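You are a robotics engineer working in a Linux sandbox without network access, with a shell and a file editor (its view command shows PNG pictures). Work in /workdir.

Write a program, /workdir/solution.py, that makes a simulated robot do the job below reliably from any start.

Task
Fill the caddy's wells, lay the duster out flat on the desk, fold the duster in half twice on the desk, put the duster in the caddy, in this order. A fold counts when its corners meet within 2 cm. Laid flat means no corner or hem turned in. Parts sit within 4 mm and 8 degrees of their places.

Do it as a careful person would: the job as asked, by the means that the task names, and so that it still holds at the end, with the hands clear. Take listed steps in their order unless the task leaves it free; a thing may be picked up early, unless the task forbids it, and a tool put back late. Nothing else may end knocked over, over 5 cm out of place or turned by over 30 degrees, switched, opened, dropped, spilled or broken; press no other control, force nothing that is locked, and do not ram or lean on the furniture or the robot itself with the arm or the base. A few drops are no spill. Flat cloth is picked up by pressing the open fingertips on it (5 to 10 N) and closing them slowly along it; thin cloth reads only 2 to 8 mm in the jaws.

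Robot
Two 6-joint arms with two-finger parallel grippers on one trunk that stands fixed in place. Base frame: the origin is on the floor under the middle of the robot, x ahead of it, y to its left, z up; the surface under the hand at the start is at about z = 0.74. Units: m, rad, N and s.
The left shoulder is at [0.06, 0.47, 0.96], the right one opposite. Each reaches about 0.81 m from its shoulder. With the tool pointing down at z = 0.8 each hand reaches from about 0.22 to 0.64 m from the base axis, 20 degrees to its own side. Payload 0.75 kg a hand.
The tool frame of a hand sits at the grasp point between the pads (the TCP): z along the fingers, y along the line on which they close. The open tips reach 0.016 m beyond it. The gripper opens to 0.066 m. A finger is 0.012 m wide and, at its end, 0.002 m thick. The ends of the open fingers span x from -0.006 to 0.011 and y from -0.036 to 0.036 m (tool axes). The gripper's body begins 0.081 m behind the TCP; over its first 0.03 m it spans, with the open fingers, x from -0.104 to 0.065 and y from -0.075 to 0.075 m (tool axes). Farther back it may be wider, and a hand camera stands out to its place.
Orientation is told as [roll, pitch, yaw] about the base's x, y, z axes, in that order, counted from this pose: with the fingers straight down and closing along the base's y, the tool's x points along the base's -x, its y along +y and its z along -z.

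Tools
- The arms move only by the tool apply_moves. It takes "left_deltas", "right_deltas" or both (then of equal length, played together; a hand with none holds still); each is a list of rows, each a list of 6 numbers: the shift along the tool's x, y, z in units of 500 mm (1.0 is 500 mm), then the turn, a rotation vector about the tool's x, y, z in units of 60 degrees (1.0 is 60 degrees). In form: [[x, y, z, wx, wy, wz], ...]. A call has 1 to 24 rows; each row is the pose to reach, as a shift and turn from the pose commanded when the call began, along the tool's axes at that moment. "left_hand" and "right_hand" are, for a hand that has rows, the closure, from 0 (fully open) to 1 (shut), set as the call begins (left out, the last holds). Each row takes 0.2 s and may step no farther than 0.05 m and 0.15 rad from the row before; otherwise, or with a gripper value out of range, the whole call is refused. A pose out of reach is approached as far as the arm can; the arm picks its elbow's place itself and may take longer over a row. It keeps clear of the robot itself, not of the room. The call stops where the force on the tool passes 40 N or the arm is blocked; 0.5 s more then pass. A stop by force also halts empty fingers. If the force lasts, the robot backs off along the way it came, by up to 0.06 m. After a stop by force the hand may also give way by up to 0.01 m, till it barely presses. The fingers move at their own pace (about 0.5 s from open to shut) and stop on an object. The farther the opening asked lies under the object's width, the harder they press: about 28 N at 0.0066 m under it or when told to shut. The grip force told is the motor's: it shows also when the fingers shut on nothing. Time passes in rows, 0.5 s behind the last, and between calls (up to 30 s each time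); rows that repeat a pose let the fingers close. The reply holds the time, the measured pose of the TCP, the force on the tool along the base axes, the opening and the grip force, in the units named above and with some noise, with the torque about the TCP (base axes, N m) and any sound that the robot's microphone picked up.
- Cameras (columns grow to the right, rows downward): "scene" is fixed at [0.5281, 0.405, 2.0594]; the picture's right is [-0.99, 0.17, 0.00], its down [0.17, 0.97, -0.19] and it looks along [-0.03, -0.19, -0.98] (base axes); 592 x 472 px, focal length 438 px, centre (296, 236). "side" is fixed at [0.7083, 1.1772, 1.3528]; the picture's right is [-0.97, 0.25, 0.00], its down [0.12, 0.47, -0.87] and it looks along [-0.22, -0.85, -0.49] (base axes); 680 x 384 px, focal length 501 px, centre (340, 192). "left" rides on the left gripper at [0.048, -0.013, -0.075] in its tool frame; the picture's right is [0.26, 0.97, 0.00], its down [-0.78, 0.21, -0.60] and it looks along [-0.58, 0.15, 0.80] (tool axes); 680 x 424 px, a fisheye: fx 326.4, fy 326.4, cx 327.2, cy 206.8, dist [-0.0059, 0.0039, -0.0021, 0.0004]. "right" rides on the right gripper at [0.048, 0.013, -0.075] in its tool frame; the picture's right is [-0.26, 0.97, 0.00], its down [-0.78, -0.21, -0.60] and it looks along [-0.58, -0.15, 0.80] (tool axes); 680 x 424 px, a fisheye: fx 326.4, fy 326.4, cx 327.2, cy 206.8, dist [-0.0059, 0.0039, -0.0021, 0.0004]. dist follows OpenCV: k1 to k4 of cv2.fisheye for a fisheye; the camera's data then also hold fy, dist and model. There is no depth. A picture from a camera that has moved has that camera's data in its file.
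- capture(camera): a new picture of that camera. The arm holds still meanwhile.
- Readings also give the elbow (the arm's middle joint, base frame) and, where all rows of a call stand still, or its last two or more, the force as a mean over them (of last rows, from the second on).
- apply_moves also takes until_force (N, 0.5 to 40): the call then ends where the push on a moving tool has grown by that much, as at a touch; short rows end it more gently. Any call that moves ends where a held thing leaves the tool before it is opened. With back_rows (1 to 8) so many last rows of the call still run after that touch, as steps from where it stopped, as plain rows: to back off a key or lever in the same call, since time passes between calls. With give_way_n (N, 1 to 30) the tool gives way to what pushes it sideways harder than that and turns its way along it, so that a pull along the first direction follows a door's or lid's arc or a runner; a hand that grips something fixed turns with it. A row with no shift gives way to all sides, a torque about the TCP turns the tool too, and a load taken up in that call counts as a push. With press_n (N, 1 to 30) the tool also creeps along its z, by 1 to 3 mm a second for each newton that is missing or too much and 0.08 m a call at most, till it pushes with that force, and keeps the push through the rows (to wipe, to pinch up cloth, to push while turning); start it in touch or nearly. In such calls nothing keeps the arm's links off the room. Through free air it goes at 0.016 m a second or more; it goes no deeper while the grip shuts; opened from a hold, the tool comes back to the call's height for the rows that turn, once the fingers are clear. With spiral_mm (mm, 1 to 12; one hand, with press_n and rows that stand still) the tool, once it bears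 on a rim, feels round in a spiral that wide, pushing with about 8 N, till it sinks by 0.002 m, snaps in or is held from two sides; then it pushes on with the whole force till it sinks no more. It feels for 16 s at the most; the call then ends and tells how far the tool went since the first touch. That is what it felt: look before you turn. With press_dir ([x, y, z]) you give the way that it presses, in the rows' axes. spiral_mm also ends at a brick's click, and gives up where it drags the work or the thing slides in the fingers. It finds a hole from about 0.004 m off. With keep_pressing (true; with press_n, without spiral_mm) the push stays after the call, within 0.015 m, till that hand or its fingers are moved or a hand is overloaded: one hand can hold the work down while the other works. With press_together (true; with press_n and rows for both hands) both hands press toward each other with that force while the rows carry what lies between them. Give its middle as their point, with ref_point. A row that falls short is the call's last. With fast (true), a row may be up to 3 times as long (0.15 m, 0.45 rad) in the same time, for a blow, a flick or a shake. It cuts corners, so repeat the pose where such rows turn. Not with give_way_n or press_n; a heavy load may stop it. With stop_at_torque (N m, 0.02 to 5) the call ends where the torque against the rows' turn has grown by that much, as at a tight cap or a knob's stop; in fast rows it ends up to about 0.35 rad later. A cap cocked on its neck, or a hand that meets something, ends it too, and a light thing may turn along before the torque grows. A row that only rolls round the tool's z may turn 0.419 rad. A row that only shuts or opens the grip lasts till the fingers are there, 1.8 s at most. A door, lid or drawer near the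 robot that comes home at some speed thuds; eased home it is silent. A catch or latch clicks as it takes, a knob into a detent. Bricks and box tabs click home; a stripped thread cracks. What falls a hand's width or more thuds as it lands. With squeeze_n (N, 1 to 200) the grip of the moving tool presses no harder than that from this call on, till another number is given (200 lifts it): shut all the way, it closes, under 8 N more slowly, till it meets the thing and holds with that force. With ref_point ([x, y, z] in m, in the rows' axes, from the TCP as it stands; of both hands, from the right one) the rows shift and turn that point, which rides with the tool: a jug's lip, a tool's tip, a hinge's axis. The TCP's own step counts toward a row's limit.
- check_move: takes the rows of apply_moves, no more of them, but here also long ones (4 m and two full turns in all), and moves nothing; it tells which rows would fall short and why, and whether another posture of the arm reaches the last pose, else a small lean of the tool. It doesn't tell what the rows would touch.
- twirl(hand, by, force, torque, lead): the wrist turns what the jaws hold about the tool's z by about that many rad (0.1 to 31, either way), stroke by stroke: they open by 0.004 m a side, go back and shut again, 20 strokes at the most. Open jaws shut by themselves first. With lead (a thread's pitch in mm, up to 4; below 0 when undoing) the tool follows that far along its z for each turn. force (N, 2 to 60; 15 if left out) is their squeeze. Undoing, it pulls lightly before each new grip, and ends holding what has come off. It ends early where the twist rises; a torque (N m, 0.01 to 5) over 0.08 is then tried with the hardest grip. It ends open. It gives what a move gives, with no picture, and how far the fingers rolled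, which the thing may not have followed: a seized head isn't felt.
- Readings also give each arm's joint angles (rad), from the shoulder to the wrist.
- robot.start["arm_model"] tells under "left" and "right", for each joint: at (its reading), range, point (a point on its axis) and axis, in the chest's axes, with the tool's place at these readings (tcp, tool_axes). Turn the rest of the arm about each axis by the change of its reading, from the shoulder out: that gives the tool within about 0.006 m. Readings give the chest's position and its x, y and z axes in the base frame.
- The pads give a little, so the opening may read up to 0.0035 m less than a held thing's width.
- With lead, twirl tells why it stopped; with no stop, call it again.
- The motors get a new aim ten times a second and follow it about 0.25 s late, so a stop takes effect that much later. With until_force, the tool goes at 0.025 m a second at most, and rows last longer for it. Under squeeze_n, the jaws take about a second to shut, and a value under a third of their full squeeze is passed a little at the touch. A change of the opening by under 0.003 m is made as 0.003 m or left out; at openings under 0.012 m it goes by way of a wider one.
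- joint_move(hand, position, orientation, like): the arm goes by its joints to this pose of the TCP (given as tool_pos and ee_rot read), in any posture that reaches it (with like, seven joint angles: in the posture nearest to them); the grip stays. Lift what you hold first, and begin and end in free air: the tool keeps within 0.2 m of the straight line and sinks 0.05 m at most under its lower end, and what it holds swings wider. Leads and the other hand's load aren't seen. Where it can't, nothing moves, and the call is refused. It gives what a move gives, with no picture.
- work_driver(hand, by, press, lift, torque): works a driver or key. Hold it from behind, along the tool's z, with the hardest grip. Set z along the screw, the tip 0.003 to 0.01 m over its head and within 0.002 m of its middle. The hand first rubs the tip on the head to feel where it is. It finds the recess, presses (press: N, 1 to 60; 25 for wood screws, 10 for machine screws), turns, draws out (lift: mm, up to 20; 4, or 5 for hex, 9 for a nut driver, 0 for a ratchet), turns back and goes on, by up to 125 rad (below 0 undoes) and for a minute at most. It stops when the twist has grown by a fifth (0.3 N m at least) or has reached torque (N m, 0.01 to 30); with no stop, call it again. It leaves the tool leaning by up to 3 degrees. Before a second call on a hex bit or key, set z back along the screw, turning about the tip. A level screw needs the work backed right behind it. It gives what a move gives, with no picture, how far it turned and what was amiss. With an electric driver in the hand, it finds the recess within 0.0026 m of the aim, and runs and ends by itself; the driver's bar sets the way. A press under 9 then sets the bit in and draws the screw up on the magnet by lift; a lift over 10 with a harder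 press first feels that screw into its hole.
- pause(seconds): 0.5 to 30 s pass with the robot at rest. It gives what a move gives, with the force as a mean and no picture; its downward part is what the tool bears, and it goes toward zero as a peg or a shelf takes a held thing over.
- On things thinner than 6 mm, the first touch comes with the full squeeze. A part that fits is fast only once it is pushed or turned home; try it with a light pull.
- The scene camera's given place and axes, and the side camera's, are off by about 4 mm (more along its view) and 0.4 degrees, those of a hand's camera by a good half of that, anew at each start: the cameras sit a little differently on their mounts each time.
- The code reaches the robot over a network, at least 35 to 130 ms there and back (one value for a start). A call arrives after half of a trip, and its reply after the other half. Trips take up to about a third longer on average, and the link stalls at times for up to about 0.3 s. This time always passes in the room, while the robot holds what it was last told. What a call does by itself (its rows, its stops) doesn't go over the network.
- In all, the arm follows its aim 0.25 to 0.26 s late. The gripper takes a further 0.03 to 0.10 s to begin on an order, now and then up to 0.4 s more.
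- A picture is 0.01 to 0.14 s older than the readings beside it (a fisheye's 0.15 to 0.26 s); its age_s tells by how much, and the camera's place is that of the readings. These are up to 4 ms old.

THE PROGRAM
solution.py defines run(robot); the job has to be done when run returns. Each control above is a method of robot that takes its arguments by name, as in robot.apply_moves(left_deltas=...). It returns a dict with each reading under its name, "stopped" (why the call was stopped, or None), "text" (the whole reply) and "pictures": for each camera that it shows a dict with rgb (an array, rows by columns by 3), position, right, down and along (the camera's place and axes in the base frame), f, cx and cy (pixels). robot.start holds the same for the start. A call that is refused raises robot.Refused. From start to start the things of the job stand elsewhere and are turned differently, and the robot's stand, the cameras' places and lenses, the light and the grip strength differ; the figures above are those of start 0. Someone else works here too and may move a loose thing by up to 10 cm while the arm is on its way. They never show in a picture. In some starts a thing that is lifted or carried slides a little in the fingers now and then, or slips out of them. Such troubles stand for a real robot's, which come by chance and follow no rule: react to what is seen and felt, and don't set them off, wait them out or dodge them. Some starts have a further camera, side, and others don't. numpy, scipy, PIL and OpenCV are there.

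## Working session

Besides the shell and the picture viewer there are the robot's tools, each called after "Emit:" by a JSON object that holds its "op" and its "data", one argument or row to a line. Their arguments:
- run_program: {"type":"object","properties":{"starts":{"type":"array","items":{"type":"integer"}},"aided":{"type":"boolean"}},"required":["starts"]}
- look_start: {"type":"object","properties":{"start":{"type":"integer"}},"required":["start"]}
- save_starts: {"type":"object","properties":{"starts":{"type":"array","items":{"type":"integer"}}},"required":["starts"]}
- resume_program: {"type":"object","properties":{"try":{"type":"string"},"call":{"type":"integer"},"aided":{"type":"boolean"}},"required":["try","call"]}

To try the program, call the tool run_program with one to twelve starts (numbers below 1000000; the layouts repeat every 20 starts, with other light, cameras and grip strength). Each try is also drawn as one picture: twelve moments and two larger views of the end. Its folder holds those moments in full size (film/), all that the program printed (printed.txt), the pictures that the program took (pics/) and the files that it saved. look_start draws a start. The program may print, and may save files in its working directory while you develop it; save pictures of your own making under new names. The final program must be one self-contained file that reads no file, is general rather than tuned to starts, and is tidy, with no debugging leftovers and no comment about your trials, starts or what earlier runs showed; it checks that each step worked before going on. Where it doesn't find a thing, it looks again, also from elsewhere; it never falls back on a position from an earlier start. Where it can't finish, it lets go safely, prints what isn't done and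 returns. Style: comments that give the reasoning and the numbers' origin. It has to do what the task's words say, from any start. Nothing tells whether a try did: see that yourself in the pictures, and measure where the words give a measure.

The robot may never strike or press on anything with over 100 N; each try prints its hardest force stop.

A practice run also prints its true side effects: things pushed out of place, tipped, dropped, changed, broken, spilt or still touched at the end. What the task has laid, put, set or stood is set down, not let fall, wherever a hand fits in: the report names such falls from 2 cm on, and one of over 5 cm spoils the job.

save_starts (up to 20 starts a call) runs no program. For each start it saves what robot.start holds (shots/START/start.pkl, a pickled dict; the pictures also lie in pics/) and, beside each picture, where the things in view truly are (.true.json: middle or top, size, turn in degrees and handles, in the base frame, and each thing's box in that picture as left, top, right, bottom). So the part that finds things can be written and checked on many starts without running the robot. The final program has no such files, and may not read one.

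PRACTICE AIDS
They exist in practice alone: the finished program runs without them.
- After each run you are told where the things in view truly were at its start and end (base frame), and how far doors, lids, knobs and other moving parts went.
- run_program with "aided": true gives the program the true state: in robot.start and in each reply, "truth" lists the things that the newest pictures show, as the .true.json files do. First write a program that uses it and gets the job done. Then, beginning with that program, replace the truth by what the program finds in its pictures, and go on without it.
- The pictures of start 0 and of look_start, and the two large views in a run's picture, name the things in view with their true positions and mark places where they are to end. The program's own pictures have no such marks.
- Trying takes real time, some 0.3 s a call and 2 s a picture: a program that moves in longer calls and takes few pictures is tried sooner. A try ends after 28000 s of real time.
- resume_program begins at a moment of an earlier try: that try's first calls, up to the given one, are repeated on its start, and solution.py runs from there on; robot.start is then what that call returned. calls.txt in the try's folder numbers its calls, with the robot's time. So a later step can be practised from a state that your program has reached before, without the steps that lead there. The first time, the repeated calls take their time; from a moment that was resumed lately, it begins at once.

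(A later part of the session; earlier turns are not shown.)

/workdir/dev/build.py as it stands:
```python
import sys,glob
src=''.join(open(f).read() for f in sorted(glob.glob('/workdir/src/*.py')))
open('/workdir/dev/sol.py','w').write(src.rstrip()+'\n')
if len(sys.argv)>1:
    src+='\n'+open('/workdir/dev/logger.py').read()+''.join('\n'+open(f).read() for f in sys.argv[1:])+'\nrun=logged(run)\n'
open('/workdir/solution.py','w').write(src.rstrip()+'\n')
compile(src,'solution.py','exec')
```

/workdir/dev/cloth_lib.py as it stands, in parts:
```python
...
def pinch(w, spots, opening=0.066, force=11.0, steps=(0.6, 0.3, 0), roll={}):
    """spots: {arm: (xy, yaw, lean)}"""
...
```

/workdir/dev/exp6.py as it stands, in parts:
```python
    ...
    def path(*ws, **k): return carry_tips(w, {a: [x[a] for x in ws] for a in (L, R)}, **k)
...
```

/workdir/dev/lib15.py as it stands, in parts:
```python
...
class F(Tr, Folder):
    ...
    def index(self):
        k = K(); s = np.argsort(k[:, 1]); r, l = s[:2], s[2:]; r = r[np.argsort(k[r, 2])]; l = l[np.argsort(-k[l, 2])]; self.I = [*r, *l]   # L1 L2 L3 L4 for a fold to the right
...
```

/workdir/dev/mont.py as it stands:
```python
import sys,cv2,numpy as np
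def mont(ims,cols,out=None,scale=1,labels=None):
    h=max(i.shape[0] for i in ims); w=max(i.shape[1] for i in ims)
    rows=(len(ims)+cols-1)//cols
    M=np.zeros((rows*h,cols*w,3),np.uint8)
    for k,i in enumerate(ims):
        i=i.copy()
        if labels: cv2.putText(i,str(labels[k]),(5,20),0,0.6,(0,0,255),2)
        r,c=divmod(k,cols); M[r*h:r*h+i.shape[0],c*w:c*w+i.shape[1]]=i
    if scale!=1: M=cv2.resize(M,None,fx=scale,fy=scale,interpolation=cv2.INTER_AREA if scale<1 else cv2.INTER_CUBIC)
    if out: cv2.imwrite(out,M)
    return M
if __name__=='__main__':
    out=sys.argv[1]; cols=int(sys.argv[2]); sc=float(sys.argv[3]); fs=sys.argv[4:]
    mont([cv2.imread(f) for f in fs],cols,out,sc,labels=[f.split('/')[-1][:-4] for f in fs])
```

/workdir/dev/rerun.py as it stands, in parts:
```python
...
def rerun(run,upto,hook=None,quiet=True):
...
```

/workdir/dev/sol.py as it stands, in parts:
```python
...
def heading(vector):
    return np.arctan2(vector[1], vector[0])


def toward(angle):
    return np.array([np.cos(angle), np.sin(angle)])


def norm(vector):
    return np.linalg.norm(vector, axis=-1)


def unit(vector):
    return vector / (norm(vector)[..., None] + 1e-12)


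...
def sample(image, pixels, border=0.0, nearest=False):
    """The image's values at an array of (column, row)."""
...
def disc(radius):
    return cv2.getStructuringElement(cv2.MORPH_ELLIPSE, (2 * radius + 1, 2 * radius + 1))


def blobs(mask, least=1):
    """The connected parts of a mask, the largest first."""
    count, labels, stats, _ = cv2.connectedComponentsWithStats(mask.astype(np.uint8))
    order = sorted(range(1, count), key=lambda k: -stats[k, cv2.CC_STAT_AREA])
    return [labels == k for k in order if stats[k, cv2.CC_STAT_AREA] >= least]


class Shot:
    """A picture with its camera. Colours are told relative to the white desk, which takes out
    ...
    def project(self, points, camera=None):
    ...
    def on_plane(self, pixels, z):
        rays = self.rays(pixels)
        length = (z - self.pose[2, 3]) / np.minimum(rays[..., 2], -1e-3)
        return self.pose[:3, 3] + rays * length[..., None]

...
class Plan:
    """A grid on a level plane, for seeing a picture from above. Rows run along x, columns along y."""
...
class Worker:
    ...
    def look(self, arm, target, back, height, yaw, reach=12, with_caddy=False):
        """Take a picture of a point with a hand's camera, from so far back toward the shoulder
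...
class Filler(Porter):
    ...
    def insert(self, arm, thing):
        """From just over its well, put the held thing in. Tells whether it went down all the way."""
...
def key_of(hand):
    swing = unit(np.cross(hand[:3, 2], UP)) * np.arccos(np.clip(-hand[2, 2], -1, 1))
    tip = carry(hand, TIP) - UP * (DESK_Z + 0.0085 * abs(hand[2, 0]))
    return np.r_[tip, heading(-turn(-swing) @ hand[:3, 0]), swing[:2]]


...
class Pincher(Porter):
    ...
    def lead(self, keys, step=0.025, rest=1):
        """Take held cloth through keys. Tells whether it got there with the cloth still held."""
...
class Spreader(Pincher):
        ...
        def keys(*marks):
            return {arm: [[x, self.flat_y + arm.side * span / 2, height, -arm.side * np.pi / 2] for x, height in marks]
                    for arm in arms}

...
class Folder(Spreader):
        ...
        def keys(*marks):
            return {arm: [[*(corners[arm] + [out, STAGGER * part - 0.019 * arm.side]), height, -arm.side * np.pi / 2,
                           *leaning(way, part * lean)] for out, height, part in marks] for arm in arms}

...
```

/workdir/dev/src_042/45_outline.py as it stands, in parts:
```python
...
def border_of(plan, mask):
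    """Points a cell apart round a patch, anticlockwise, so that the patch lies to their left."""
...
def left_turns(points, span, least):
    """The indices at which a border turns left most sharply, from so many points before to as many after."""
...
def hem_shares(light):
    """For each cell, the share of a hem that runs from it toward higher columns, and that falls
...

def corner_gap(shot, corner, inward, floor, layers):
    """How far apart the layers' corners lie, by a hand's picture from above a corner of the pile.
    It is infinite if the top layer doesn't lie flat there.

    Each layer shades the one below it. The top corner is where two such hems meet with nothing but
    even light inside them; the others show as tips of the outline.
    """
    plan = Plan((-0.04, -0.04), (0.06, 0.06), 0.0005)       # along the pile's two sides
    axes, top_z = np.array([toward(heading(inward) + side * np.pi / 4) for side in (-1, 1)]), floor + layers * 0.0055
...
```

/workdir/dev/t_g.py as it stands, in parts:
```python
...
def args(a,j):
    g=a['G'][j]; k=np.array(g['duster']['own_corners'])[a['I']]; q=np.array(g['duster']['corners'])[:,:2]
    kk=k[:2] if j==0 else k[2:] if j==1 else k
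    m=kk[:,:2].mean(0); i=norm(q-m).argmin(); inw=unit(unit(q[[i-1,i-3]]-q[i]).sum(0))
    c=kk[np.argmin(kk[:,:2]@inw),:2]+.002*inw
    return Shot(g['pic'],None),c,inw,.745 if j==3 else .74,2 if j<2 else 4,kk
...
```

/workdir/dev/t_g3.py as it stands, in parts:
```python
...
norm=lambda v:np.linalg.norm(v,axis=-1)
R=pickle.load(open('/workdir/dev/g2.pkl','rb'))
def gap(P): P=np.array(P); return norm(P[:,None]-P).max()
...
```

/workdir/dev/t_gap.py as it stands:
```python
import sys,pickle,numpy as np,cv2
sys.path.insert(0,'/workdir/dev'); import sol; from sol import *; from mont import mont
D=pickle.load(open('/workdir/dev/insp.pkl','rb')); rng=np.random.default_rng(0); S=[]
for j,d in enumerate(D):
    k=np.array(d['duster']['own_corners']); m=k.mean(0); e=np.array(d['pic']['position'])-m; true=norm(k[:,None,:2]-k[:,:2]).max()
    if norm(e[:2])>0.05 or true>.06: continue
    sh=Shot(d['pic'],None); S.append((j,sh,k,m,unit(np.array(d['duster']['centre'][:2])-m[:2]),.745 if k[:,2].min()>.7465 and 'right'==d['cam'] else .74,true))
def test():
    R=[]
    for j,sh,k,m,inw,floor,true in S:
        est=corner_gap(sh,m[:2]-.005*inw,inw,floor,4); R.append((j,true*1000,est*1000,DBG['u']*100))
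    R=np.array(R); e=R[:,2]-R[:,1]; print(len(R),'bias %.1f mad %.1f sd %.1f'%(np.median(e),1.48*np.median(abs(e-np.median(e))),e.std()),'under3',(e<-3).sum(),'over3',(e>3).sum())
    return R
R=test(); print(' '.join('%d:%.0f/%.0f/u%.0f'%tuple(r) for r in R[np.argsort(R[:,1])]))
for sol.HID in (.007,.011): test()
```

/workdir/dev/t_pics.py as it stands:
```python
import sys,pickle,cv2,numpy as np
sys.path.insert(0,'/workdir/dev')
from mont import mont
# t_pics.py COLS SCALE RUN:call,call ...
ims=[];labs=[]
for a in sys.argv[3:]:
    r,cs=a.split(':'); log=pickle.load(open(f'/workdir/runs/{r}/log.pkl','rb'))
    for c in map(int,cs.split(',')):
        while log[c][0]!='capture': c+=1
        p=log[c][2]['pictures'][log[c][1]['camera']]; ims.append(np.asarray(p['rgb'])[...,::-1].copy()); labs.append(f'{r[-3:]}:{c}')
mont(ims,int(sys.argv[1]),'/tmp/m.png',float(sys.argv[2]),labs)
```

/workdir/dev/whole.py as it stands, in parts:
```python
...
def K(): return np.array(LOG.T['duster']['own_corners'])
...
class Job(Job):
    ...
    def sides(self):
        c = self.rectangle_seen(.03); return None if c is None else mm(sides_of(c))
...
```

```bash
cd /workdir; cat > dev/t_f2e.py <<'EOF'
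import sys; sys.path.insert(0,'/workdir/dev')
from rerun import *
import pickle
OUT=[]
def hook(m,r):
    J=m.Job; old=J.fold_again; lead=J.lead; look=J.look_closely; cur={}
    def fa(s,pinch,keys,mark):
        cur.clear(); cur.update(on=1,pinch=pinch,keys=keys,mark=mark,leads=[],looks=[],k0=m.K()[s.I].copy())
        ok=old(s,pinch,keys,mark); cur['on']=0
        if ok: OUT.append(dict(run=RUN,call=r.i,edge=pinch.middle,shift=pinch.shift,keys=keys,mark=mark,pmark=pinch.mark,leads=cur['leads'],looks=cur['looks'],k0=cur['k0'],k1=m.K()[s.I].copy()))
        return ok
    def ld(s,keys,*a,**k):
        if not cur.get('on'): return lead(s,keys,*a,**k)
        b=m.key_of(s.left.pose); ok=lead(s,keys,*a,**k); cur['leads'].append((b,np.array(keys[s.left][-1]),m.key_of(s.left.pose),m.K()[s.I].copy())); return ok
    def lk(s,*a,**k):
        x=look(s,*a,**k)
        if cur.get('on'): cur['looks'].append(x)
        return x
    J.fold_again=fa; J.lead=ld; J.look_closely=lk
for RUN in sys.argv[1:]:
    try: rerun(RUN,10**6,hook)
    except Exception as e: print(RUN,repr(e))
    pickle.dump(OUT,open('/tmp/f2e_%s.pkl'%sys.argv[1],'wb')); print(RUN,len(OUT),flush=True)
EOF
(timeout 550 python3 dev/t_f2e.py 042_start380 042_start381 042_start384 042_start387 042_start389 042_start385 &
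timeout 550 python3 dev/t_f2e.py 042_start388 042_start383 042_start382 042_start386 042_start390 ; wait)
```

```text
042_start380 3
042_start388 4
042_start381 5
042_start383 6
042_start384 7
042_start382 8
042_start387 9
042_start389 10
042_start386 11
042_start385 11
042_start390 12
```

```bash
cd /workdir; cat > dev/t_f2g.py <<'EOF'
import pickle,glob,numpy as np
O=sum((pickle.load(open(f,'rb')) for f in glob.glob('/tmp/f2e_*.pkl')),[])
f=lambda v:'(%s)'%','.join('%3d'%round(x*1000) for x in v)
rows=[]
for o in O:
    k0,k1=o['k0'][:,:2],o['k1'][:,:2]; (b,c1,a1,km),(b2,c2,a2,kl)=o['leads']
    way=o['keys'][-1,:2]-o['keys'][0,:2]; way/=np.linalg.norm(way); ax=np.array([[way[1],-way[0]],way]); T=lambda v:ax@v[:2]
    sil_r=k0[2:][np.argmin(k0[2:]@ax[0])]; sil_l=k0[:2][np.argmin(k0[:2]@ax[0])]
    s1,s2=o['looks']
    e1=T(b[:2]-o['edge']-o['shift']); e2=T(a2[:2]-c2[:2]); 
    cam1=T(o['pmark']+s1-sil_r); cam2=T(o['mark']+(s2 if s2 is not None else np.nan)-sil_l)
    d=T((k1[2]+k1[3]-k1[0]-k1[1])/2); bm=T((k1[:2]-k0[:2]).mean(0))
    tabp=T(k0[2:].mean(0)-b[:2]); tabl=T(k1[2:].mean(0)-a2[:2]); tabm=T(km[2:,:2].mean(0)-a1[:2])
    ins=(k0[1]-k0[0])@ax[0],(k0[3]-k0[2])@ax[0]
    print(o['run'][-3:],'d',f(d),'exec',f(e1),f(e2),'cam',f(cam1),f(cam2),'bm',f(bm),'tab',f(tabp),f(tabm),f(tabl),'ins',f(ins),'yaw %.1f'%np.degrees(a2[3]-b[3]))
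    rows.append([d[0],e1[0],e2[0],cam1[0],cam2[0],bm[0],tabl[0]-tabp[0],abs(ins[0]),abs(ins[1])])
r=np.array(rows)*1000; print(r.mean(0).round(1),r.std(0).round(1)); print(np.corrcoef(r.T)[0].round(2))
EOF
python3 dev/t_f2g.py
```

```text
380 d (  0,  1) exec (  4, -2) ( -2,  1) cam (  9,  7) (  4,-20) bm ( -8,-18) tab (-47,  0) (-34, -2) (-43, 12) ins ( 12, -1) yaw 0.3
380 d (  0,  0) exec (  4, -1) ( -2,  0) cam (  7,  8) (  5,-17) bm ( -5,-10) tab (-46, -2) (-40, -1) (-41, 17) ins ( 12, -1) yaw -0.1
380 d ( -1, -1) exec (  4, -2) (  3,  1) cam ( 12, -2) (  3,-17) bm ( -4, -8) tab (-50,  1) (-39, -6) (-47, 12) ins (  5,  4) yaw -0.8
381 d ( -2,  1) exec (  2, -1) ( -1,  1) cam (  6, -4) (  4,-18) bm ( -5,-11) tab (-43,  1) (-40,  1) (-44, 16) ins ( 11,  1) yaw -0.1
381 d ( -9, -3) exec (  5, -5) (  0,  1) cam (  9, -5) (  1,-22) bm ( -7,-16) tab (-49,  8) (-42, -2) (-48, 11) ins ( 16,  3) yaw -0.4
384 d (  9, -1) exec (  6, -4) (  3, -3) cam (  7,  3) (  6,-29) bm ( -6,-13) tab (-48, -1) (-32, -5) (-44, 22) ins ( -4,  1) yaw -0.6
384 d (-10, -5) exec (  4, -4) ( -4,  0) cam (  6,  0) (  0,-25) bm ( -2, -7) tab (-45,  3) (-39,  1) (-40, 22) ins ( 15,  3) yaw 0.4
387 d ( -4,  1) exec (  5,  0) (  2, -1) cam ( 13, 10) (  9,-17) bm ( -1, -3) tab (-52, -5) (-47,  5) (-49, 22) ins ( 12, -2) yaw -0.0
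387 d ( -1,  4) exec (  5, -2) ( -2, -1) cam ( 15,  1) ( 11,-22) bm ( -6,-25) tab (-51, -3) (-41, -4) (-54, 10) ins (  5,  8) yaw 0.8
389 d ( -6, -1) exec (  2,  1) ( -1, -3) cam ( 10,  2) (  3,-18) bm ( -3,-10) tab (-47, -6) (-41, -5) (-45, 16) ins ( 10,  3) yaw -0.1
385 d (  2, -1) exec (  4,  1) (  0,  1) cam ( 10, -4) (  4, -9) bm ( -6, -5) tab (-44, -2) (-33,  6) (-40, 13) ins ( 13, 12) yaw 0.2
388 d (  4,  2) exec (  4, -1) (  1,  0) cam (  6,  9) (  6,-13) bm ( -6,-12) tab (-43,  0) (-38, -3) (-40, 11) ins ( 15, -6) yaw 0.1
388 d ( -2, -3) exec (  4, -2) ( -3,  1) cam ( 11,  0) ( -3,-28) bm ( -5,-13) tab (-47, -1) (-39,  4) (-39, 13) ins ( -2,  8) yaw 0.4
388 d (  6,  2) exec (  3,  0) (  1,  0) cam (  9,  3) (  3,-17) bm ( -6,-13) tab (-44, -6) (-38,  3) (-41, 14) ins (  6,  7) yaw -0.5
388 d ( 10, -2) exec (  6, -6) (  1,  1) cam (  7, -3) (  0,-25) bm (-11,-21) tab (-46,  4) (-31, -7) (-40,  7) ins (  5,  4) yaw 0.0
383 d (  0, -2) exec (  3, -1) (  0,  1) cam ( 10,  0) ( -3,-26) bm ( -1, -2) tab (-44, -1) (-34,  4) (-34, 24) ins ( -6, 10) yaw -0.5
383 d (  1,  6) exec (  2,  1) (  0,  1) cam (  6, -7) ( -5,-23) bm (-14,-21) tab (-41,  0) (-28, -5) (-43, 16) ins (  9,  5) yaw 0.2
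382 d ( -1, -1) exec (  3, -2) (  1,  1) cam (  3, -5) (  3,-21) bm ( -5, -8) tab (-41,  4) (-39,  2) (-45, 18) ins (  9,  2) yaw -0.5
382 d (  1, -4) exec (  2, -4) (  1,  0) cam (  5, -4) (  3,-25) bm ( -6,-14) tab (-41,  6) (-39,  4) (-45, 12) ins (  6,  3) yaw -0.3
386 d (  2,  0) exec (  3, -3) (  3,  0) cam ( 11, -9) (  4,-19) bm (-10,-20) tab (-48,  6) (-43, -1) (-47, 10) ins ( 14,  4) yaw 0.2
386 d ( -3, -1) exec (  2, -2) (  2,  0) cam ( 12, -6) (  7,-17) bm ( -5,-11) tab (-48,  3) (-43, -3) (-49, 14) ins ( 13,  3) yaw -0.1
386 d ( -3, -1) exec (  4, -3) ( -1,  1) cam ( 11, -3) (  6,-16) bm ( -4, -8) tab (-49,  2) (-44,  4) (-49, 12) ins (  3,  3) yaw -0.1
390 d (  4, -3) exec (  6, -4) (  0,  2) cam (  8, -6) (  1,-27) bm ( -6,-11) tab (-48,  6) (-34,  3) (-39, 18) ins (  6,  4) yaw -0.3
[-0.1  3.8  0.1  8.8  3.1 -5.8  2.4  9.2  4.3] [4.8 1.3 1.8 2.8 3.7 3.1 3.8 4.2 2.9]
[ 1.    0.21  0.52 -0.21 -0.01 -0.48  0.23 -0.42  0.2 ]
```

```bash
cd /workdir; cat > dev/t_mc.py <<'EOF'
import pickle,numpy as np,itertools
norm=lambda v:np.linalg.norm(v,axis=-1)
R=pickle.load(open('/workdir/dev/g2.pkl','rb')); rng=np.random.default_rng(0); N=20000
F1=np.array([[*(r[0]['k'][0]-r[0]['k'][1]),*(r[1]['k'][1]-r[1]['k'][0])] for r in R])*1000   # sl, -dxl, -dxr, -sr
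F1=F1*[1,-1,-1,-1]  # sl dxl dxr sr
ok=[i for i,r in enumerate(R) if len(r)>2]
def st(k): k=k*1000; return np.r_[k[0]-k[1],k[3]-k[2],(k[2]+k[3]-k[0]-k[1])/2]
S2=np.array([st(R[i][2]['k']) for i in ok]); D=np.array([st(r[3]['k'])-st(r[2]['k']) for r in R if len(r)>3])
def pred(F,sh): 
    sl,dxl,dxr,sr=F.T
    return np.c_[sl+.3,-dxl,19.3-.6*sr,-.85*dxr-2.3,0*sl+.4,-.42*np.maximum(dxl,0)+.3*np.maximum(-dxr,0)+2.5+sh]
res=S2-pred(F1[ok],0); print(res.mean(0).round(1),res.std(0).round(1)); print(D.mean(0).round(1),D.std(0).round(1))
def gap(S):
    a,b,c=S[:,:2]/2,S[:,2:4]/2,S[:,4:]; P=np.stack([a,-a,c-b,c+b],1); return norm(P[:,:,None]-P[:,None]).max((1,2))
r=rng.multivariate_normal(res.mean(0),np.cov(res.T),N); d=rng.multivariate_normal(D.mean(0),np.cov(D.T),N); F0=F1[rng.integers(len(F1),size=N)]+rng.normal(0,1,(N,4))
def run(ds,dm,g,c,al):
    F=F0+[ds,.95*ds+dm,-.95*ds+dm,ds]; f1=np.maximum(norm(F[:,:2]),norm(F[:,2:]))<19.5
    S=pred(F,g*np.maximum(F[:,1],0)+c)+r; S[:,4]+=al; g2=gap(S); ge=gap(S+d); a=f1&(g2<19.5)
    return f1.mean(),a.mean(),(a&(ge<18.5)).mean(),np.mean(ge[a])
print('now',np.round(run(0,0,0,0,0),2))
out=[(run(*p),p) for p in itertools.product((-6,-4,-2,0,2),(-4,-2,0,2),(.4,),(-3,-1,1),(0,2))]
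for o,p in sorted(out,key=lambda x:-x[0][2])[:12]: print(p,np.round(o,2))
print([ (p,np.round(o,2).tolist()) for o,p in out if p[:2]==(0,0)])
EOF
python3 dev/t_mc.py
```

```text
[0.9 0.4 0.5 0.5 0.1 0.3] [1.8 0.8 2.3 2.7 2.8 4.2]
[ 1.4  0.3  0.7 -5.7 -2.4 -3.7] [4.  1.6 3.1 3.5 3.2 2. ]
now [ 0.84  0.7   0.31 19.28]
(0, -4, 0.4, -1, 2) [ 0.81  0.66  0.39 17.84]
(0, -4, 0.4, -3, 2) [ 0.81  0.68  0.39 18.  ]
(0, -4, 0.4, -3, 0) [ 0.81  0.71  0.39 18.27]
(0, -4, 0.4, -1, 0) [ 0.81  0.69  0.39 18.13]
(-2, -4, 0.4, -1, 2) [ 0.85  0.68  0.38 18.17]
(-2, -4, 0.4, -3, 2) [ 0.85  0.7   0.38 18.31]
(-2, -4, 0.4, -3, 0) [ 0.85  0.72  0.37 18.57]
(0, -4, 0.4, 1, 2) [ 0.81  0.63  0.37 17.79]
(-2, -4, 0.4, -1, 0) [ 0.85  0.7   0.37 18.44]
(0, -2, 0.4, -1, 2) [ 0.83  0.69  0.37 18.34]
(2, -4, 0.4, -3, 2) [ 0.75  0.63  0.37 17.9 ]
(0, -4, 0.4, 1, 0) [ 0.81  0.65  0.37 18.09]
[((0, 0, 0.4, -3, 0), [0.84, 0.72, 0.32, 19.23]), ((0, 0, 0.4, -3, 2), [0.84, 0.69, 0.32, 19.01]), ((0, 0, 0.4, -1, 0), [0.84, 0.71, 0.33, 19.06]), ((0, 0, 0.4, -1, 2), [0.84, 0.69, 0.33, 18.86]), ((0, 0, 0.4, 1, 0), [0.84, 0.67, 0.32, 18.97]), ((0, 0, 0.4, 1, 2), [0.84, 0.66, 0.32, 18.77])]
```

```bash
cd /workdir; cat dev/res.py | head -80; cat dev/e.py; cat dev/mkres.py
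```

```text
def ready(robot):
    w = resumed(Job(robot))
    for t in w.things: t.in_well = True
    w.find_caddy(); w.home = w.survey.caddy; w.spine = np.array([0, -1.]); w.see_duster(4); w.by_spine(w.rectangle_seen(.03))
    w.I = list(np.argsort(K()[:, 2])); w.notes.clear()
    return w
def show(w, tag, origin=None):
    k = K()[w.I]; s = w.spine; o = k[:, :2].mean(0) if origin is None else origin
    r = np.c_[(k[:, :2] - o) @ np.array([left_of(s), s]).T, k[:, 2] - .74]
    say(tag, 'max %d' % round(1000 * norm(k[:, None, :2] - k[:, :2]).max()), mm(*r), 'top %d' % (LOG.T['duster']['top_z'] * 1000 - 740))
def eye(w, arm):
    k = K(); p = k.mean(0); inward = unit(np.array(LOG.T['duster']['centre'][:2]) - p[:2])
    v = w.gaze(arm, p + (-0.01, 0.0, 0.19), p + [*(0.028 * inward), 0], 0)
    if arm.reaches(v): w.body.grip({arm: FULL_OPENING}); w.travel(arm, v); LOG.capture(camera=arm.name); say('P')
def tug(w, arm, depth=0.04, close=0.02, force=8, side=0.03, gap_=0.004, step=0.012, floor=0.0):
    k = K()[w.I][:, :2]; s = w.spine; mid = np.array(LOG.T['duster']['centre'][:2]); o = k.mean(0)
    across = left_of(s) * np.sign(left_of(s) @ (mid - o))
    edge = o + across * side + s * ((k - o) @ s).min()
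    way = Pinch(edge + s * (depth - gap_) / 2, s, depth + gap_, step, edge)
    _, p = w.plan_pinch(arm, [(0, way)])
    if p is None: return say('no plan')
    w.body.grip({arm: p.opening}); w.travel(arm, p.hand(0.05)); w.body.settle({arm: p.hand(0.03 + floor)}, 0.002, 2); f0 = arm.force[2]
    soft = 0.0045 * norm(p.middle - arm.shoulder[:2]) ** 2
    w.body.go({arm: p.hand(floor + 0.006 - (force - 6) * soft)}, step=0.008, rest=1)
    for _ in range(3):
        if abs(arm.force[2] - force) > 2: w.body.press({arm: np.clip((force - arm.force[2]) * soft, -0.006, 0.01)})
    show(w, ' down f%.0f/%.0f h%.1f' % (f0, arm.force[2], key_of(arm.pose)[2] * 1000), o)
    for c in np.arange(0.007, close + 1e-4, 0.007):
        w.body.grip({arm: p.opening - c}, rows=2); show(w, ' w%.0f' % (arm.width * 1000), o)
    w.body.go({arm: shifted(arm.pose, UP * 0.06)}, step=0.015); show(w, 'tugged', o)
def brush(w, arm, inside=0.06, side=0.025, h=0.018, by=0.01):
    k = K()[w.I][:, :2]; s = w.spine; mid = np.array(LOG.T['duster']['centre'][:2]); o = k.mean(0)
    across = left_of(s) * np.sign(left_of(s) @ (mid - o)); p = o + across * side + s * inside; yaw = 0
    w.body.grip({arm: 0}); w.travel(arm, hand_at(np.r_[p, 0.06, yaw, 0, 0])); w.body.settle({arm: hand_at(np.r_[p, 0.045, yaw, 0, 0])}, 0.001, 2)
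    w.body.go({arm: hand_at(np.r_[p, h, yaw, 0, 0])}, step=0.007, rest=1); show(w, ' down h%.1f' % (key_of(arm.pose)[2] * 1000), o)
    w.body.go({arm: hand_at(np.r_[p - s * by, h, yaw, 0, 0])}, step=0.004, rest=1); show(w, ' moved h%.1f %.1f' % (key_of(arm.pose)[2] * 1000, (p - key_of(arm.pose)[:2]) @ s * 1000), o)
    w.body.go({arm: shifted(arm.pose, UP * 0.04)}, step=0.01); show(w, 'brushed', o)
def traced_stow(self, pinch, keys):
    if not self.take(pinch): return False
    keys[0][:2] += pinch.shift; arm = pinch.arm; (tray,), (way,) = tray_lines(self.survey.caddy[None])
    if 'keys' in V:
        end = (keys[-1][:2] - tray) @ way; keys = keys[:1] + [[*(tray + a * way), h, keys[-1][3], *leaning(-way, l)] for a, h, l in V['keys'](end)]
    def tr(tag):
        k = K()[self.I]; a = (k[:, :2] - tray) @ way * 1000; b = (k[:, :2] - tray) @ left_of(way) * 1000; z = k[:, 2] * 1000 - 740; h = key_of(arm.pose)
        print(tag, 'hand %d,%d w%.0f' % ((h[:2] - tray) @ way * 1000, h[2] * 1000, arm.width * 1000), 'L1 %d,%d' % (a[0], z[0]), ' '.join('%d,%d' % (round(a[i] - a[0]), z[i]) for i in (1, 2, 3)), 'b', *np.round(b[1:] - b[0]).astype(int))
    ways = self.cloth_ways({arm: keys}, {arm: arm.pose}, 0.015)[arm]; tr('p')
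    cuts = [0] + [len(ways) - c for c in V.get('cuts', (5, 2))] + [len(ways)]
    for i, j in zip(cuts, cuts[1:]): self.body.follow({arm: ways[i:j]}); tr('')
    self.let_go([arm]); tr('end'); return True
V = dict(cuts=(2,), keys=lambda end: ((-0.17, 0.075, .8), (end - 0.03, 0.075, .8), (end - 0.02, 0.045, .8)))
def run(robot):
    Job.stow = traced_stow
    w = ready(robot); w.stage = 4; w.corners_meet(w.left, w.diagonal, 4); w.bring_to_tray(); show(w, 'end'); w.tell(w.lies_stowed())
# python3 dev/mkres.py RUN exp... : a build that begins with the calibration of that run
import sys,os,subprocess,pickle; sys.path.insert(0,'/workdir/dev')
run=sys.argv[1]; f=f'/workdir/dev/state_{run}.py'
subprocess.run(['python3','/workdir/dev/build.py'])
if not os.path.exists(f):
    from replay import *
    w=next(shots(run))[3]; s=w.survey
    open(f,'w').write('def resumed(w):\n    s = w.survey; s.state = np.array(%r); s.doubt = np.array(%r)\n    s.mounts = {w.left: np.array(%r), w.right: np.array(%r)}\n    for a in w.body.arms: a.offsets = s.state[s.PARTS[a.name]][:6].copy()\n    return w\n'%(s.state.tolist(),s.doubt.tolist(),s.mounts[w.left].tolist(),s.mounts[w.right].tolist()))
subprocess.run(['python3','/workdir/dev/build.py','dev/whole.py',f,'dev/res.py']+sys.argv[2:],cwd='/workdir')
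```

```bash
cd /workdir; sed -i '$d' dev/t_gap.py; python3 dev/t_gap.py; grep -h FLAT runs/042_*/printed.txt | cut -c1-260; python3 dev/t_pics.py 4 0.7 042_start381:319 042_start384:447 042_start388:566 042_start391:1578
```

```text
81 bias 0.7 mad 1.7 sd nan under3 2 over3 8
111:12/13/u2 124:13/14/u3 117:14/12/u2 96:14/15/u3 52:14/13/u3 123:14/16/u3 30:14/16/u3 20:14/14/u3 115:14/10/u1 40:14/inf/u19 131:14/15/u3 116:15/16/u3 97:15/15/u3 133:16/17/u2 34:16/15/u6 94:16/13/u2 104:16/13/u2 120:16/19/u3 119:16/14/u3 106:16/17/u3 112:16/16/u1 125:16/20/u3 86:16/17/u3 130:16/19/u2 107:17/15/u4 26:17/18/u2 129:17/16/u3 134:17/19/u2 28:17/18/u2 48:17/19/u2 101:17/17/u2 110:17/21/u2 44:17/18/u3 122:18/19/u3 100:18/21/u3 16:18/18/u2 105:19/19/u2 72:19/21/u2 99:19/17/u3 121:20/23/u4 32:20/22/u3 56:20/20/u2 14:20/17/u2 132:20/22/u3 103:20/20/u3 42:20/inf/u13 126:20/23/u3 22:20/21/u2 102:21/17/u2 82:21/21/u2 38:21/23/u2 108:21/20/u2 113:21/21/u3 127:21/21/u3 46:22/22/u2 118:22/23/u2 98:22/20/u3 92:23/inf/u10 114:23/23/u1 54:23/24/u2 66:23/23/u2 4:23/23/u3 6:23/23/u2 128:23/20/u2 70:23/25/u2 64:24/23/u2 90:24/23/u2 80:25/22/u3 36:25/24/u2 76:25/27/u3 95:25/27/u3 58:26/27/u2 62:26/24/u2 60:26/26/u3 74:27/31/u2 50:29/30/u3 0:29/30/u3 18:30/31/u3 88:34/inf/u10 68:35/36/u6 10:40/inf/u14
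369   425s FLAT [caddy(-120,-39,-29) s s (4,-6,3)] |0.28 drag 4 |0.48 far 3/2 O |0.97 slide |1.00 a1.007
600   786s FLAT TOSS 8 |0.32 drag 3 |0.34 drag 4 |0.44 far 4/6 O |0.43 drag 5 |0.57 drag 2 |0.58 far 4/3 O slide |1.00 a1.006
797  1096s FLAT TOSS 4 |0.35 drag 3 |0.46 drag 2 |0.71 drag 2 |0.70 drag 2 |0.70 TOSS 5 |0.30 near 3/6 O |0.70 near 4/4 I |1.00 a1.012
224   263s FLAT |0.28 drag 4 |0.54 far 4/3 O |0.96 slide |1.00 a1.006
470   641s FLAT TOSS 8 |0.23 drag 9 |0.35 drag 5 |0.37 far 7/6 GIVEUP@378 [4.3, 3.6] O |0.35 TOSS 4 |0.34 drag 3 |0.36 drag 4 |0.45 drag 5 |0.48 far 3/4 O slide |1.00 a1.004
270   310s FLAT |0.28 drag 3 |0.53 far 3/3 O |0.98a0.967 slide |1.00 a1.002
478   626s FLAT TOSS 4 |0.25 drag 3 |0.37 drag 5 |0.40 near 5/4 O |0.89 near 5/4 O |0.99a0.988 near 4/4 I |1.00 a0.998
605   822s FLAT TOSS 4 |0.36 far 6/5 O |0.75 near 3/3 I |0.91 near 3/4 O |1.00 a1.005
381   471s FLAT [caddy(0,0,99) s (0,-1,-1)] |0.28 drag 6 |0.53 far 5/4 O |0.97 near 3/3 I |0.95 near 3/3 O |0.98a0.975 slide |1.00 a0.986
509   665s FLAT TOSS 5 |0.36 near 3/6 O |1.00a0.980 near 5/4 O |1.00 a0.990
237   288s FLAT [caddy(-59,0,70) s (2,1,0)] |0.28 drag 3 |0.51 drag 3 |0.77 near 4/4 I |1.00 a0.988
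382   531s FLAT TOSS 5 |0.40 far 7/5 O |0.48 near 4/10 O |0.75 near 11/5 O |0.96 near 4/4 I |0.99 a0.987
599   860s FLAT TOSS 5 GIVEUP@463 [3.8] |0.27 drag 3 |0.27 drag 5 |0.30 drag 3 |0.30 TOSS 14 |0.33 drag 3 |0.34 drag 6 |0.40 drag 4 |0.40 far 3/3 O slide |1.00 a1.001
239   279s FLAT |0.28 drag 3 |0.53 far 4/3 O slide |1.00 a1.008
218   259s FLAT |0.29 drag 3 |0.64 far 4/2 O |0.99 a1.006
416   569s FLAT TOSS 4 |0.27 drag 4 |0.30 drag 3 |0.40 near 5/12 O |0.64 near 4/4 I |1.00 a1.003
548   780s FLAT TOSS 8 |0.36 drag 3 |0.37 drag 3 |0.42 near 3/3 I |0.92 near 3/4 O |1.00 a1.014
711  1034s FLAT TOSS 7 |0.26 drag 3 |0.28 drag 5 |0.28 TOSS 8 |0.42 drag 3 |0.42 near 2/4 I |0.99 a1.001
845  1244s FLAT TOSS 7 |0.42 drag 3 |0.42 drag 3 |0.50 near 4/2 I |0.89 near 4/4 O |1.00 a1.007
244   285s FLAT [caddy(-160,-39,-9) s (-3,-2,0)] |0.31 drag 3 |0.71 far 3/3 O slide |1.00 a1.011
397   508s FLAT TOSS 7 GIVEUP@326 [0.0] |0.32 drag 4 |0.61 drag 3 |0.66 far 4/3 O slide |1.00 a1.012
269   303s FLAT [caddy(-99,-159,-20) s (-3,-3,0)] |0.29 drag 3 |0.54 far 3/3 O |0.98a0.985 slide |1.00 a1.006
498   647s FLAT TOSS 6 |0.20 drag 7 |0.21 drag 3 |0.33 drag 5 |0.33 drag 5 |0.42 far 5/4 O |0.79 near 3/5 O slide |1.00 a1.012
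752  1048s FLAT TOSS 8 |0.30 drag 3 |0.30 drag 7 |0.31 TOSS 5 |0.47 drag 3 |0.63 drag 5 |0.62 drag 3 |0.64 TOSS 5 |0.31 far 3/5 O |0.54 near 3/3 I |0.94 near 4/3 O slide |1.00 a1.014
965  1380s FLAT TOSS 6 |0.29 drag 4 |0.38 drag 4 |0.42 near 4/4 I |0.66 near 4/7 O |0.69 near 4/3 I |0.99 a1.002
317   410s FLAT [caddy(-140,-80,-20) s (-7,-4,0)] |0.29 drag 3 |0.47 near 4/7 O slide |1.00a1.024 near 4/4 I slide |1.00 a1.015
305   379s FLAT [caddy(-140,-39,20) s (0,3,0)] |0.27 drag 4 |0.58 far 3/3 O |0.87 near 6/5 O |0.99a0.998 near 5/4 O slide |1.00 a1.024
223   252s FLAT [caddy(-20,-60,-80) s (1,0,0)] |0.23 drag 3 |0.60 drag 2 |0.98a0.966 slide |1.00 a1.002
658   932s FLAT TOSS 8 |0.22 drag 5 |0.29 drag 7 |0.29 drag 3 |0.31 TOSS 10 |0.43 drag 3 |0.54 drag 3 |0.62 drag TOSS 6 |0.45 drag 6 |0.46 drag 3 |0.48 TOSS blind@474 MISS@474 42 |0.48 drag blind@481 7 |0.54 drag TOSS 5 |0.39 drag 4 |0.41 drag 4 |0.60 drag 6 |
784  1130s FLAT TOSS 6 |0.36 far 9/5 O |0.51 near 3/4 I |0.98a0.979 near 3/3 O |0.99 a0.998
1043  1530s FLAT TOSS 5 |0.29 drag 3 |0.31 drag 6 |0.32 TOSS 9 |0.27 drag 3 |0.30 drag 3 |0.33 near 4/4 I |0.81 near 7/3 O |0.98a0.973 near 3/3 I |0.99 a0.996
1243  1838s FLAT TOSS 6 |0.24 drag 3 |0.33 drag 4 |0.34 far 10/3 O |0.67 near 3/5 O slide |1.00 a1.001
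1514  2248s FLAT TOSS 7 GIVEUP@1321 [0.0] |0.27 drag 4 |0.28 drag MISS@1350 26 |0.28 TOSS 10 |0.28 drag 4 |0.29 drag 7 |0.29 TOSS 9 |0.22 drag 5 |0.33 drag 3 |0.38 drag 3 |0.38 drag 3 |0.44 near 3/3 I |0.86 slide |0.93 near 4/7 O |1.00 a0.995
1770  2642s FLAT TOSS 8 |0.21 drag 4 |0.31 drag 5 |0.32 drag 4 |0.34 TOSS 8 |0.24 drag 3 |0.28 drag 5 |0.38 far 5/4 O |0.94 near 4/4 I |0.92 near 4/2 O slide |1.00 a1.002
numpy/_core/_methods.py:190: RuntimeWarning: invalid value encountered in subtract
  x = asanyarray(arr - arrmean)
```

View /tmp/m.png

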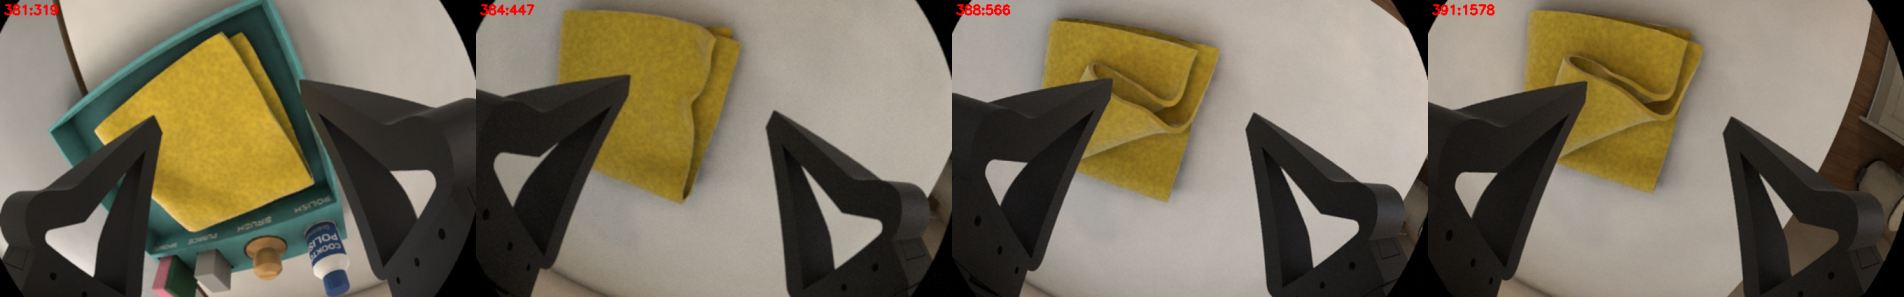

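```bash
cd /workdir; cat > dev/t_g4.py <<'EOF'
import sys; sys.path.insert(0,'/workdir/dev')
from t_g import *
ims=[];labs=[]
for n,a in enumerate(A):
    for j in range(2,len(a['G'])):
        sh,c,inw,fl,ly,k=args(a,j)
        axes=np.array([toward(heading(inw)+s*np.pi/4) for s in (-1,1)]); tz=fl+.02
        pl=Plan((-.03,-.03),(.18,.18),.0011); pix=sh.project(np.dstack([c+pl.xy@axes,np.full(pl.xy.shape[:2],tz)]))
        rgb=np.asarray(a['G'][j]['pic']['rgb'])[...,::-1]; ims.append(cv2.remap(np.ascontiguousarray(rgb),*np.float32(pix).transpose(2,0,1),cv2.INTER_CUBIC))
        labs.append('%d.%d t%d'%(n,j,a['G'][j]['duster']['top_z']*1000-740))
mont(ims,10,'/tmp/m.png',1,labs)
EOF
python3 dev/t_g4.py
```

```text
(no output)
```

View /tmp/m.png

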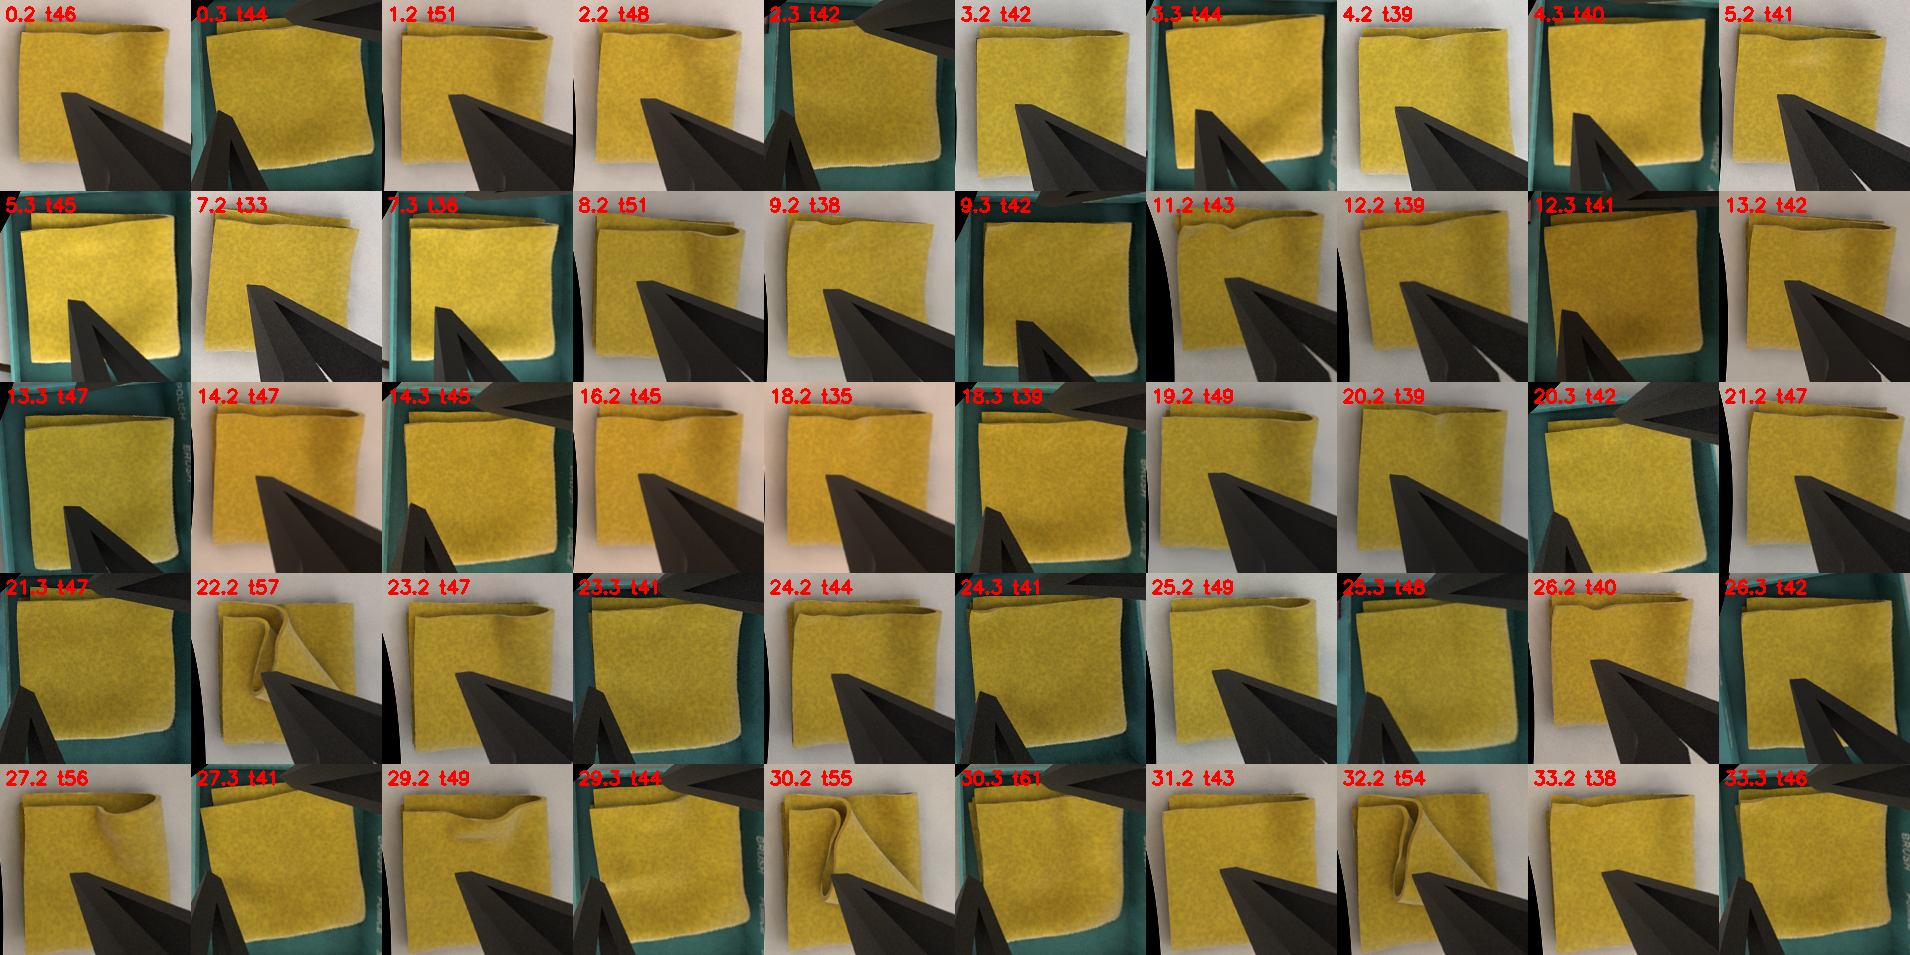

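```bash
cd /workdir; cat dev/ed.py; cat > /tmp/ed1.py <<'EOF'
import sys; sys.path.insert(0,'/workdir/dev')
p='/workdir/src/45_outline.py'; s=open(p).read()
s=s[:s.index('def corner_gap(')]+'''class PileView:
    """A hand's picture from above a corner of the folded duster, in axes along the pile's sides."""

    def __init__(self, shot, corner, inward, floor, layers):
        self.shot, self.corner, self.floor = shot, corner, floor
        self.axes = np.array([toward(heading(inward) + side * np.pi / 4) for side in (-1, 1)])
        self.top_z = floor + layers * 0.0055    # the hems lie more loosely than the middle

    def pixels(self, places):
        return self.shot.project(np.insert(self.corner + places @ self.axes, 2, self.top_z, -1))

    def maps(self, plan):
        """Where the picture shows anything, where cloth, and the logarithm of its light."""
        pixels = self.pixels(plan.xy)
        shown = sample(self.shot.hidden, pixels, 1, nearest=True) == 0
        cloth = np.clip((sample(np.float32(self.shot.yellow), pixels) - 0.15) / 0.2, 0, 1) * shown
        return shown, cloth, np.log(sample(np.float32(self.shot.colour.sum(2)), pixels) + 0.05)

    def is_smooth(self):
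        """Whether no hem crosses the top layer, as one does where a flap is turned back."""
        _, cloth, light = self.maps(Plan((0.045, 0.025), (0.125, 0.125), 0.001))
        inside = cv2.erode(np.uint8(cloth > 0.5), disc(4)) > 0
        slope = np.hypot(*np.gradient(cv2.GaussianBlur(light, (0, 0), 1)))
        DBG.update(slope=slope[inside])
        return (slope[inside] > 0.03).sum() < 60

    def corners(self):
        """Where the corners that show lie from the top one, or None if that isn't found.

        Each layer shades the one below it. The top corner is where two such hems meet with nothing
        but even light inside them; the others show as tips of the outline.
        """
        plan = Plan((-0.04, -0.04), (0.06, 0.06), 0.0005)
        shown, cloth, light = self.maps(plan)
        patches = blobs(cloth > 0.5, 0.0004 / plan.cell ** 2)
        if not patches:
            return None
        light = light + 2 * cloth
        score = np.minimum(hem_shares(light), hem_shares(light.T).T) * cv2.dilate(np.uint8(patches[0]), disc(2))

        def uneven(spot):
            off = plan.xy - spot
            wedge = shown & (np.abs(norm(off) - 0.024) < 0.021) & (off.min(-1) > 0.42 * off.max(-1))
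            return light[wedge].std() if wedge.sum() > 1000 else np.inf

        top = min((plan.xy[spot].mean(0) for spot in blobs(score >= 0.8 * score.max())), key=uneven)
        points = border_of(plan, patches[0])
        tips = points[left_turns(points, 5, 0.55)]
        tips = tips[(tips.max(1) < 0.035) & (tips.min(1) < 0.015) & (norm(tips - top) > 0.003)]
        tips = (self.shot.on_plane(self.pixels(tips), self.floor + 0.008)[:, :2] - self.corner) @ self.axes.T
        DBG.update(u=uneven(top))
        return tips - top if uneven(top) < 0.09 else None
DBG = {}


'''
open(p,'w').write(s)
EOF
cp -r src dev/src_042b; python3 /tmp/ed1.py; python3 dev/build.py; cat > dev/t_g5.py <<'EOF'
import sys; sys.path.insert(0,'/workdir/dev')
from t_g import *
out=[];f1=[]
for n,a in enumerate(A):
    for j in range(len(a['G'])):
        sh,c,inw,fl,ly,k=args(a,j); v=PileView(sh,c,inw,fl,ly); ok=v.is_smooth(); s=DBG['slope']; t=v.corners()
        (out if j>1 else f1).append(((s>.03).sum(),(s>.02).sum(),(s>.045).sum(),len(s),'%d.%d'%(n,j),round(DBG['u']*100)))
print(*sorted(out)[::-1][:10],sep='\n'); print(*sorted(f1)[::-1][:6],sep='\n'); print(sorted(x[-1] for x in f1)[-5:])
D=pickle.load(open('/workdir/dev/insp.pkl','rb')); out=[]
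for j,d in enumerate(D):
    k=np.array(d['duster']['own_corners']); m=k.mean(0); e=np.array(d['pic']['position'])-m; true=norm(k[:,None,:2]-k[:,:2]).max()
    if norm(e[:2])>0.05 or true>.06: continue
    inw=unit(np.array(d['duster']['centre'][:2])-m[:2]); v=PileView(Shot(d['pic'],None),m[:2]-.005*inw,inw,.745 if k[:,2].min()>.7465 and 'right'==d['cam'] else .74,4); v.is_smooth(); s=DBG['slope']; v.corners()
    out.append(((s>.03).sum(),(s>.02).sum(),(s>.045).sum(),len(s),j,round(DBG['u']*100),round(true*1000),d['duster']['top_z']))
print(*sorted(out)[::-1][:12],sep='\n')
EOF
python3 dev/t_g5.py 2>&1 | sed 's/np.int64//g'
```

```text
def sub(f,a,b):
    s=open(f).read(); assert a in s,(f,a); open(f,'w').write(s.replace(a,b))
def cut(f,a,b,new):
    s=open(f).read(); i=s.index(a); j=s.index(b,i) if b else len(s); open(f,'w').write(s[:i]+new+s[j:])
((1208), (1694), (857), 4511, '32.2', 7)
((851), (1332), (535), 4575, '30.2', 7)
((847), (1309), (492), 3802, '22.2', 8)
((42), (190), (0), 6891, '7.3', 5)
((23), (411), (0), 8000, '29.3', 3)
((21), (188), (0), 3774, '8.2', 2)
((18), (467), (0), 7981, '24.3', 6)
((18), (275), (0), 4408, '25.2', 2)
((14), (445), (0), 7699, '12.3', 4)
((12), (181), (0), 4816, '23.2', 2)
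((5), (24), (0), 6789, '18.1', 2)
((4), (34), (2), 7027, '15.1', 3)
((2), (16), (0), 6865, '14.1', 2)
((2), (10), (1), 6806, '16.1', 2)
((1), (118), (0), 7032, '27.1', 3)
((1), (112), (0), 6874, '5.1', 2)
[3, 3, 3, 3, 4]
((1143), (1568), (726), 3272, 10, 14, 40, 0.792)
((977), (1521), (539), 3386, 42, 13, 20, 0.799)
((679), (1135), (378), 2975, 92, 10, 23, 0.789)
((602), (936), (324), 3082, 40, 19, 14, 0.791)
((485), (681), (344), 2433, 88, 10, 34, 0.801)
((323), (468), (227), 2460, 34, 6, 16, 0.796)
((34), (223), (0), 4213, 119, 3, 16, 0.796)
((32), (414), (0), 5175, 131, 3, 14, 0.776)
((24), (383), (0), 4573, 72, 2, 19, 0.787)
((22), (296), (0), 3077, 82, 2, 21, 0.788)
((21), (267), (0), 4812, 133, 2, 16, 0.789)
((14), (439), (0), 4651, 127, 3, 21, 0.798)
```

```bash
cd /workdir; cat > /tmp/t.py <<'EOF'
import sys; sys.path.insert(0,'/workdir/dev')
from rerun import *
import cv2
def hook(m,r):
    old=m.corner_gap
    def cg(*a):
        x=old(*a); print(r.i,x,m.DBG['top'],m.DBG['tips'],m.DBG['u'],file=sys.stderr)
        if r.i==319:
            L=m.DBG['light']; cv2.imwrite('/tmp/m.png',cv2.resize(np.hstack([np.uint8(np.clip((L-L.min())/np.ptp(L),0,1)*255),np.uint8(m.DBG['score']*255)]),None,fx=3,fy=3)); print(m.DBG['score'].max(),file=sys.stderr)
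        return x
    m.corner_gap=cg
rerun('042_start381',320,hook)
EOF
python3 /tmp/t.py
```

```text
263 0.013407210107324897 [-0.011  0.006] [array([-0.011,  0.007]), array([-0.003, -0.005])] 0.02311734
268 0.010847422524963067 [-0.006  0.003] [array([-0.006,  0.004]), array([-0.004, -0.008])] 0.024494153
289 0.016054048276946824 [ 0.008 -0.007] [array([-0.004, -0.004]), array([ 0.007, -0.007]), array([-0.005,  0.002])] 0.026714751
319 inf [-0.006 -0.002] [array([-0.006, -0.001]), array([ 0.009, -0.007]), array([-0.007,  0.001])] 0.17933807
1.0
```

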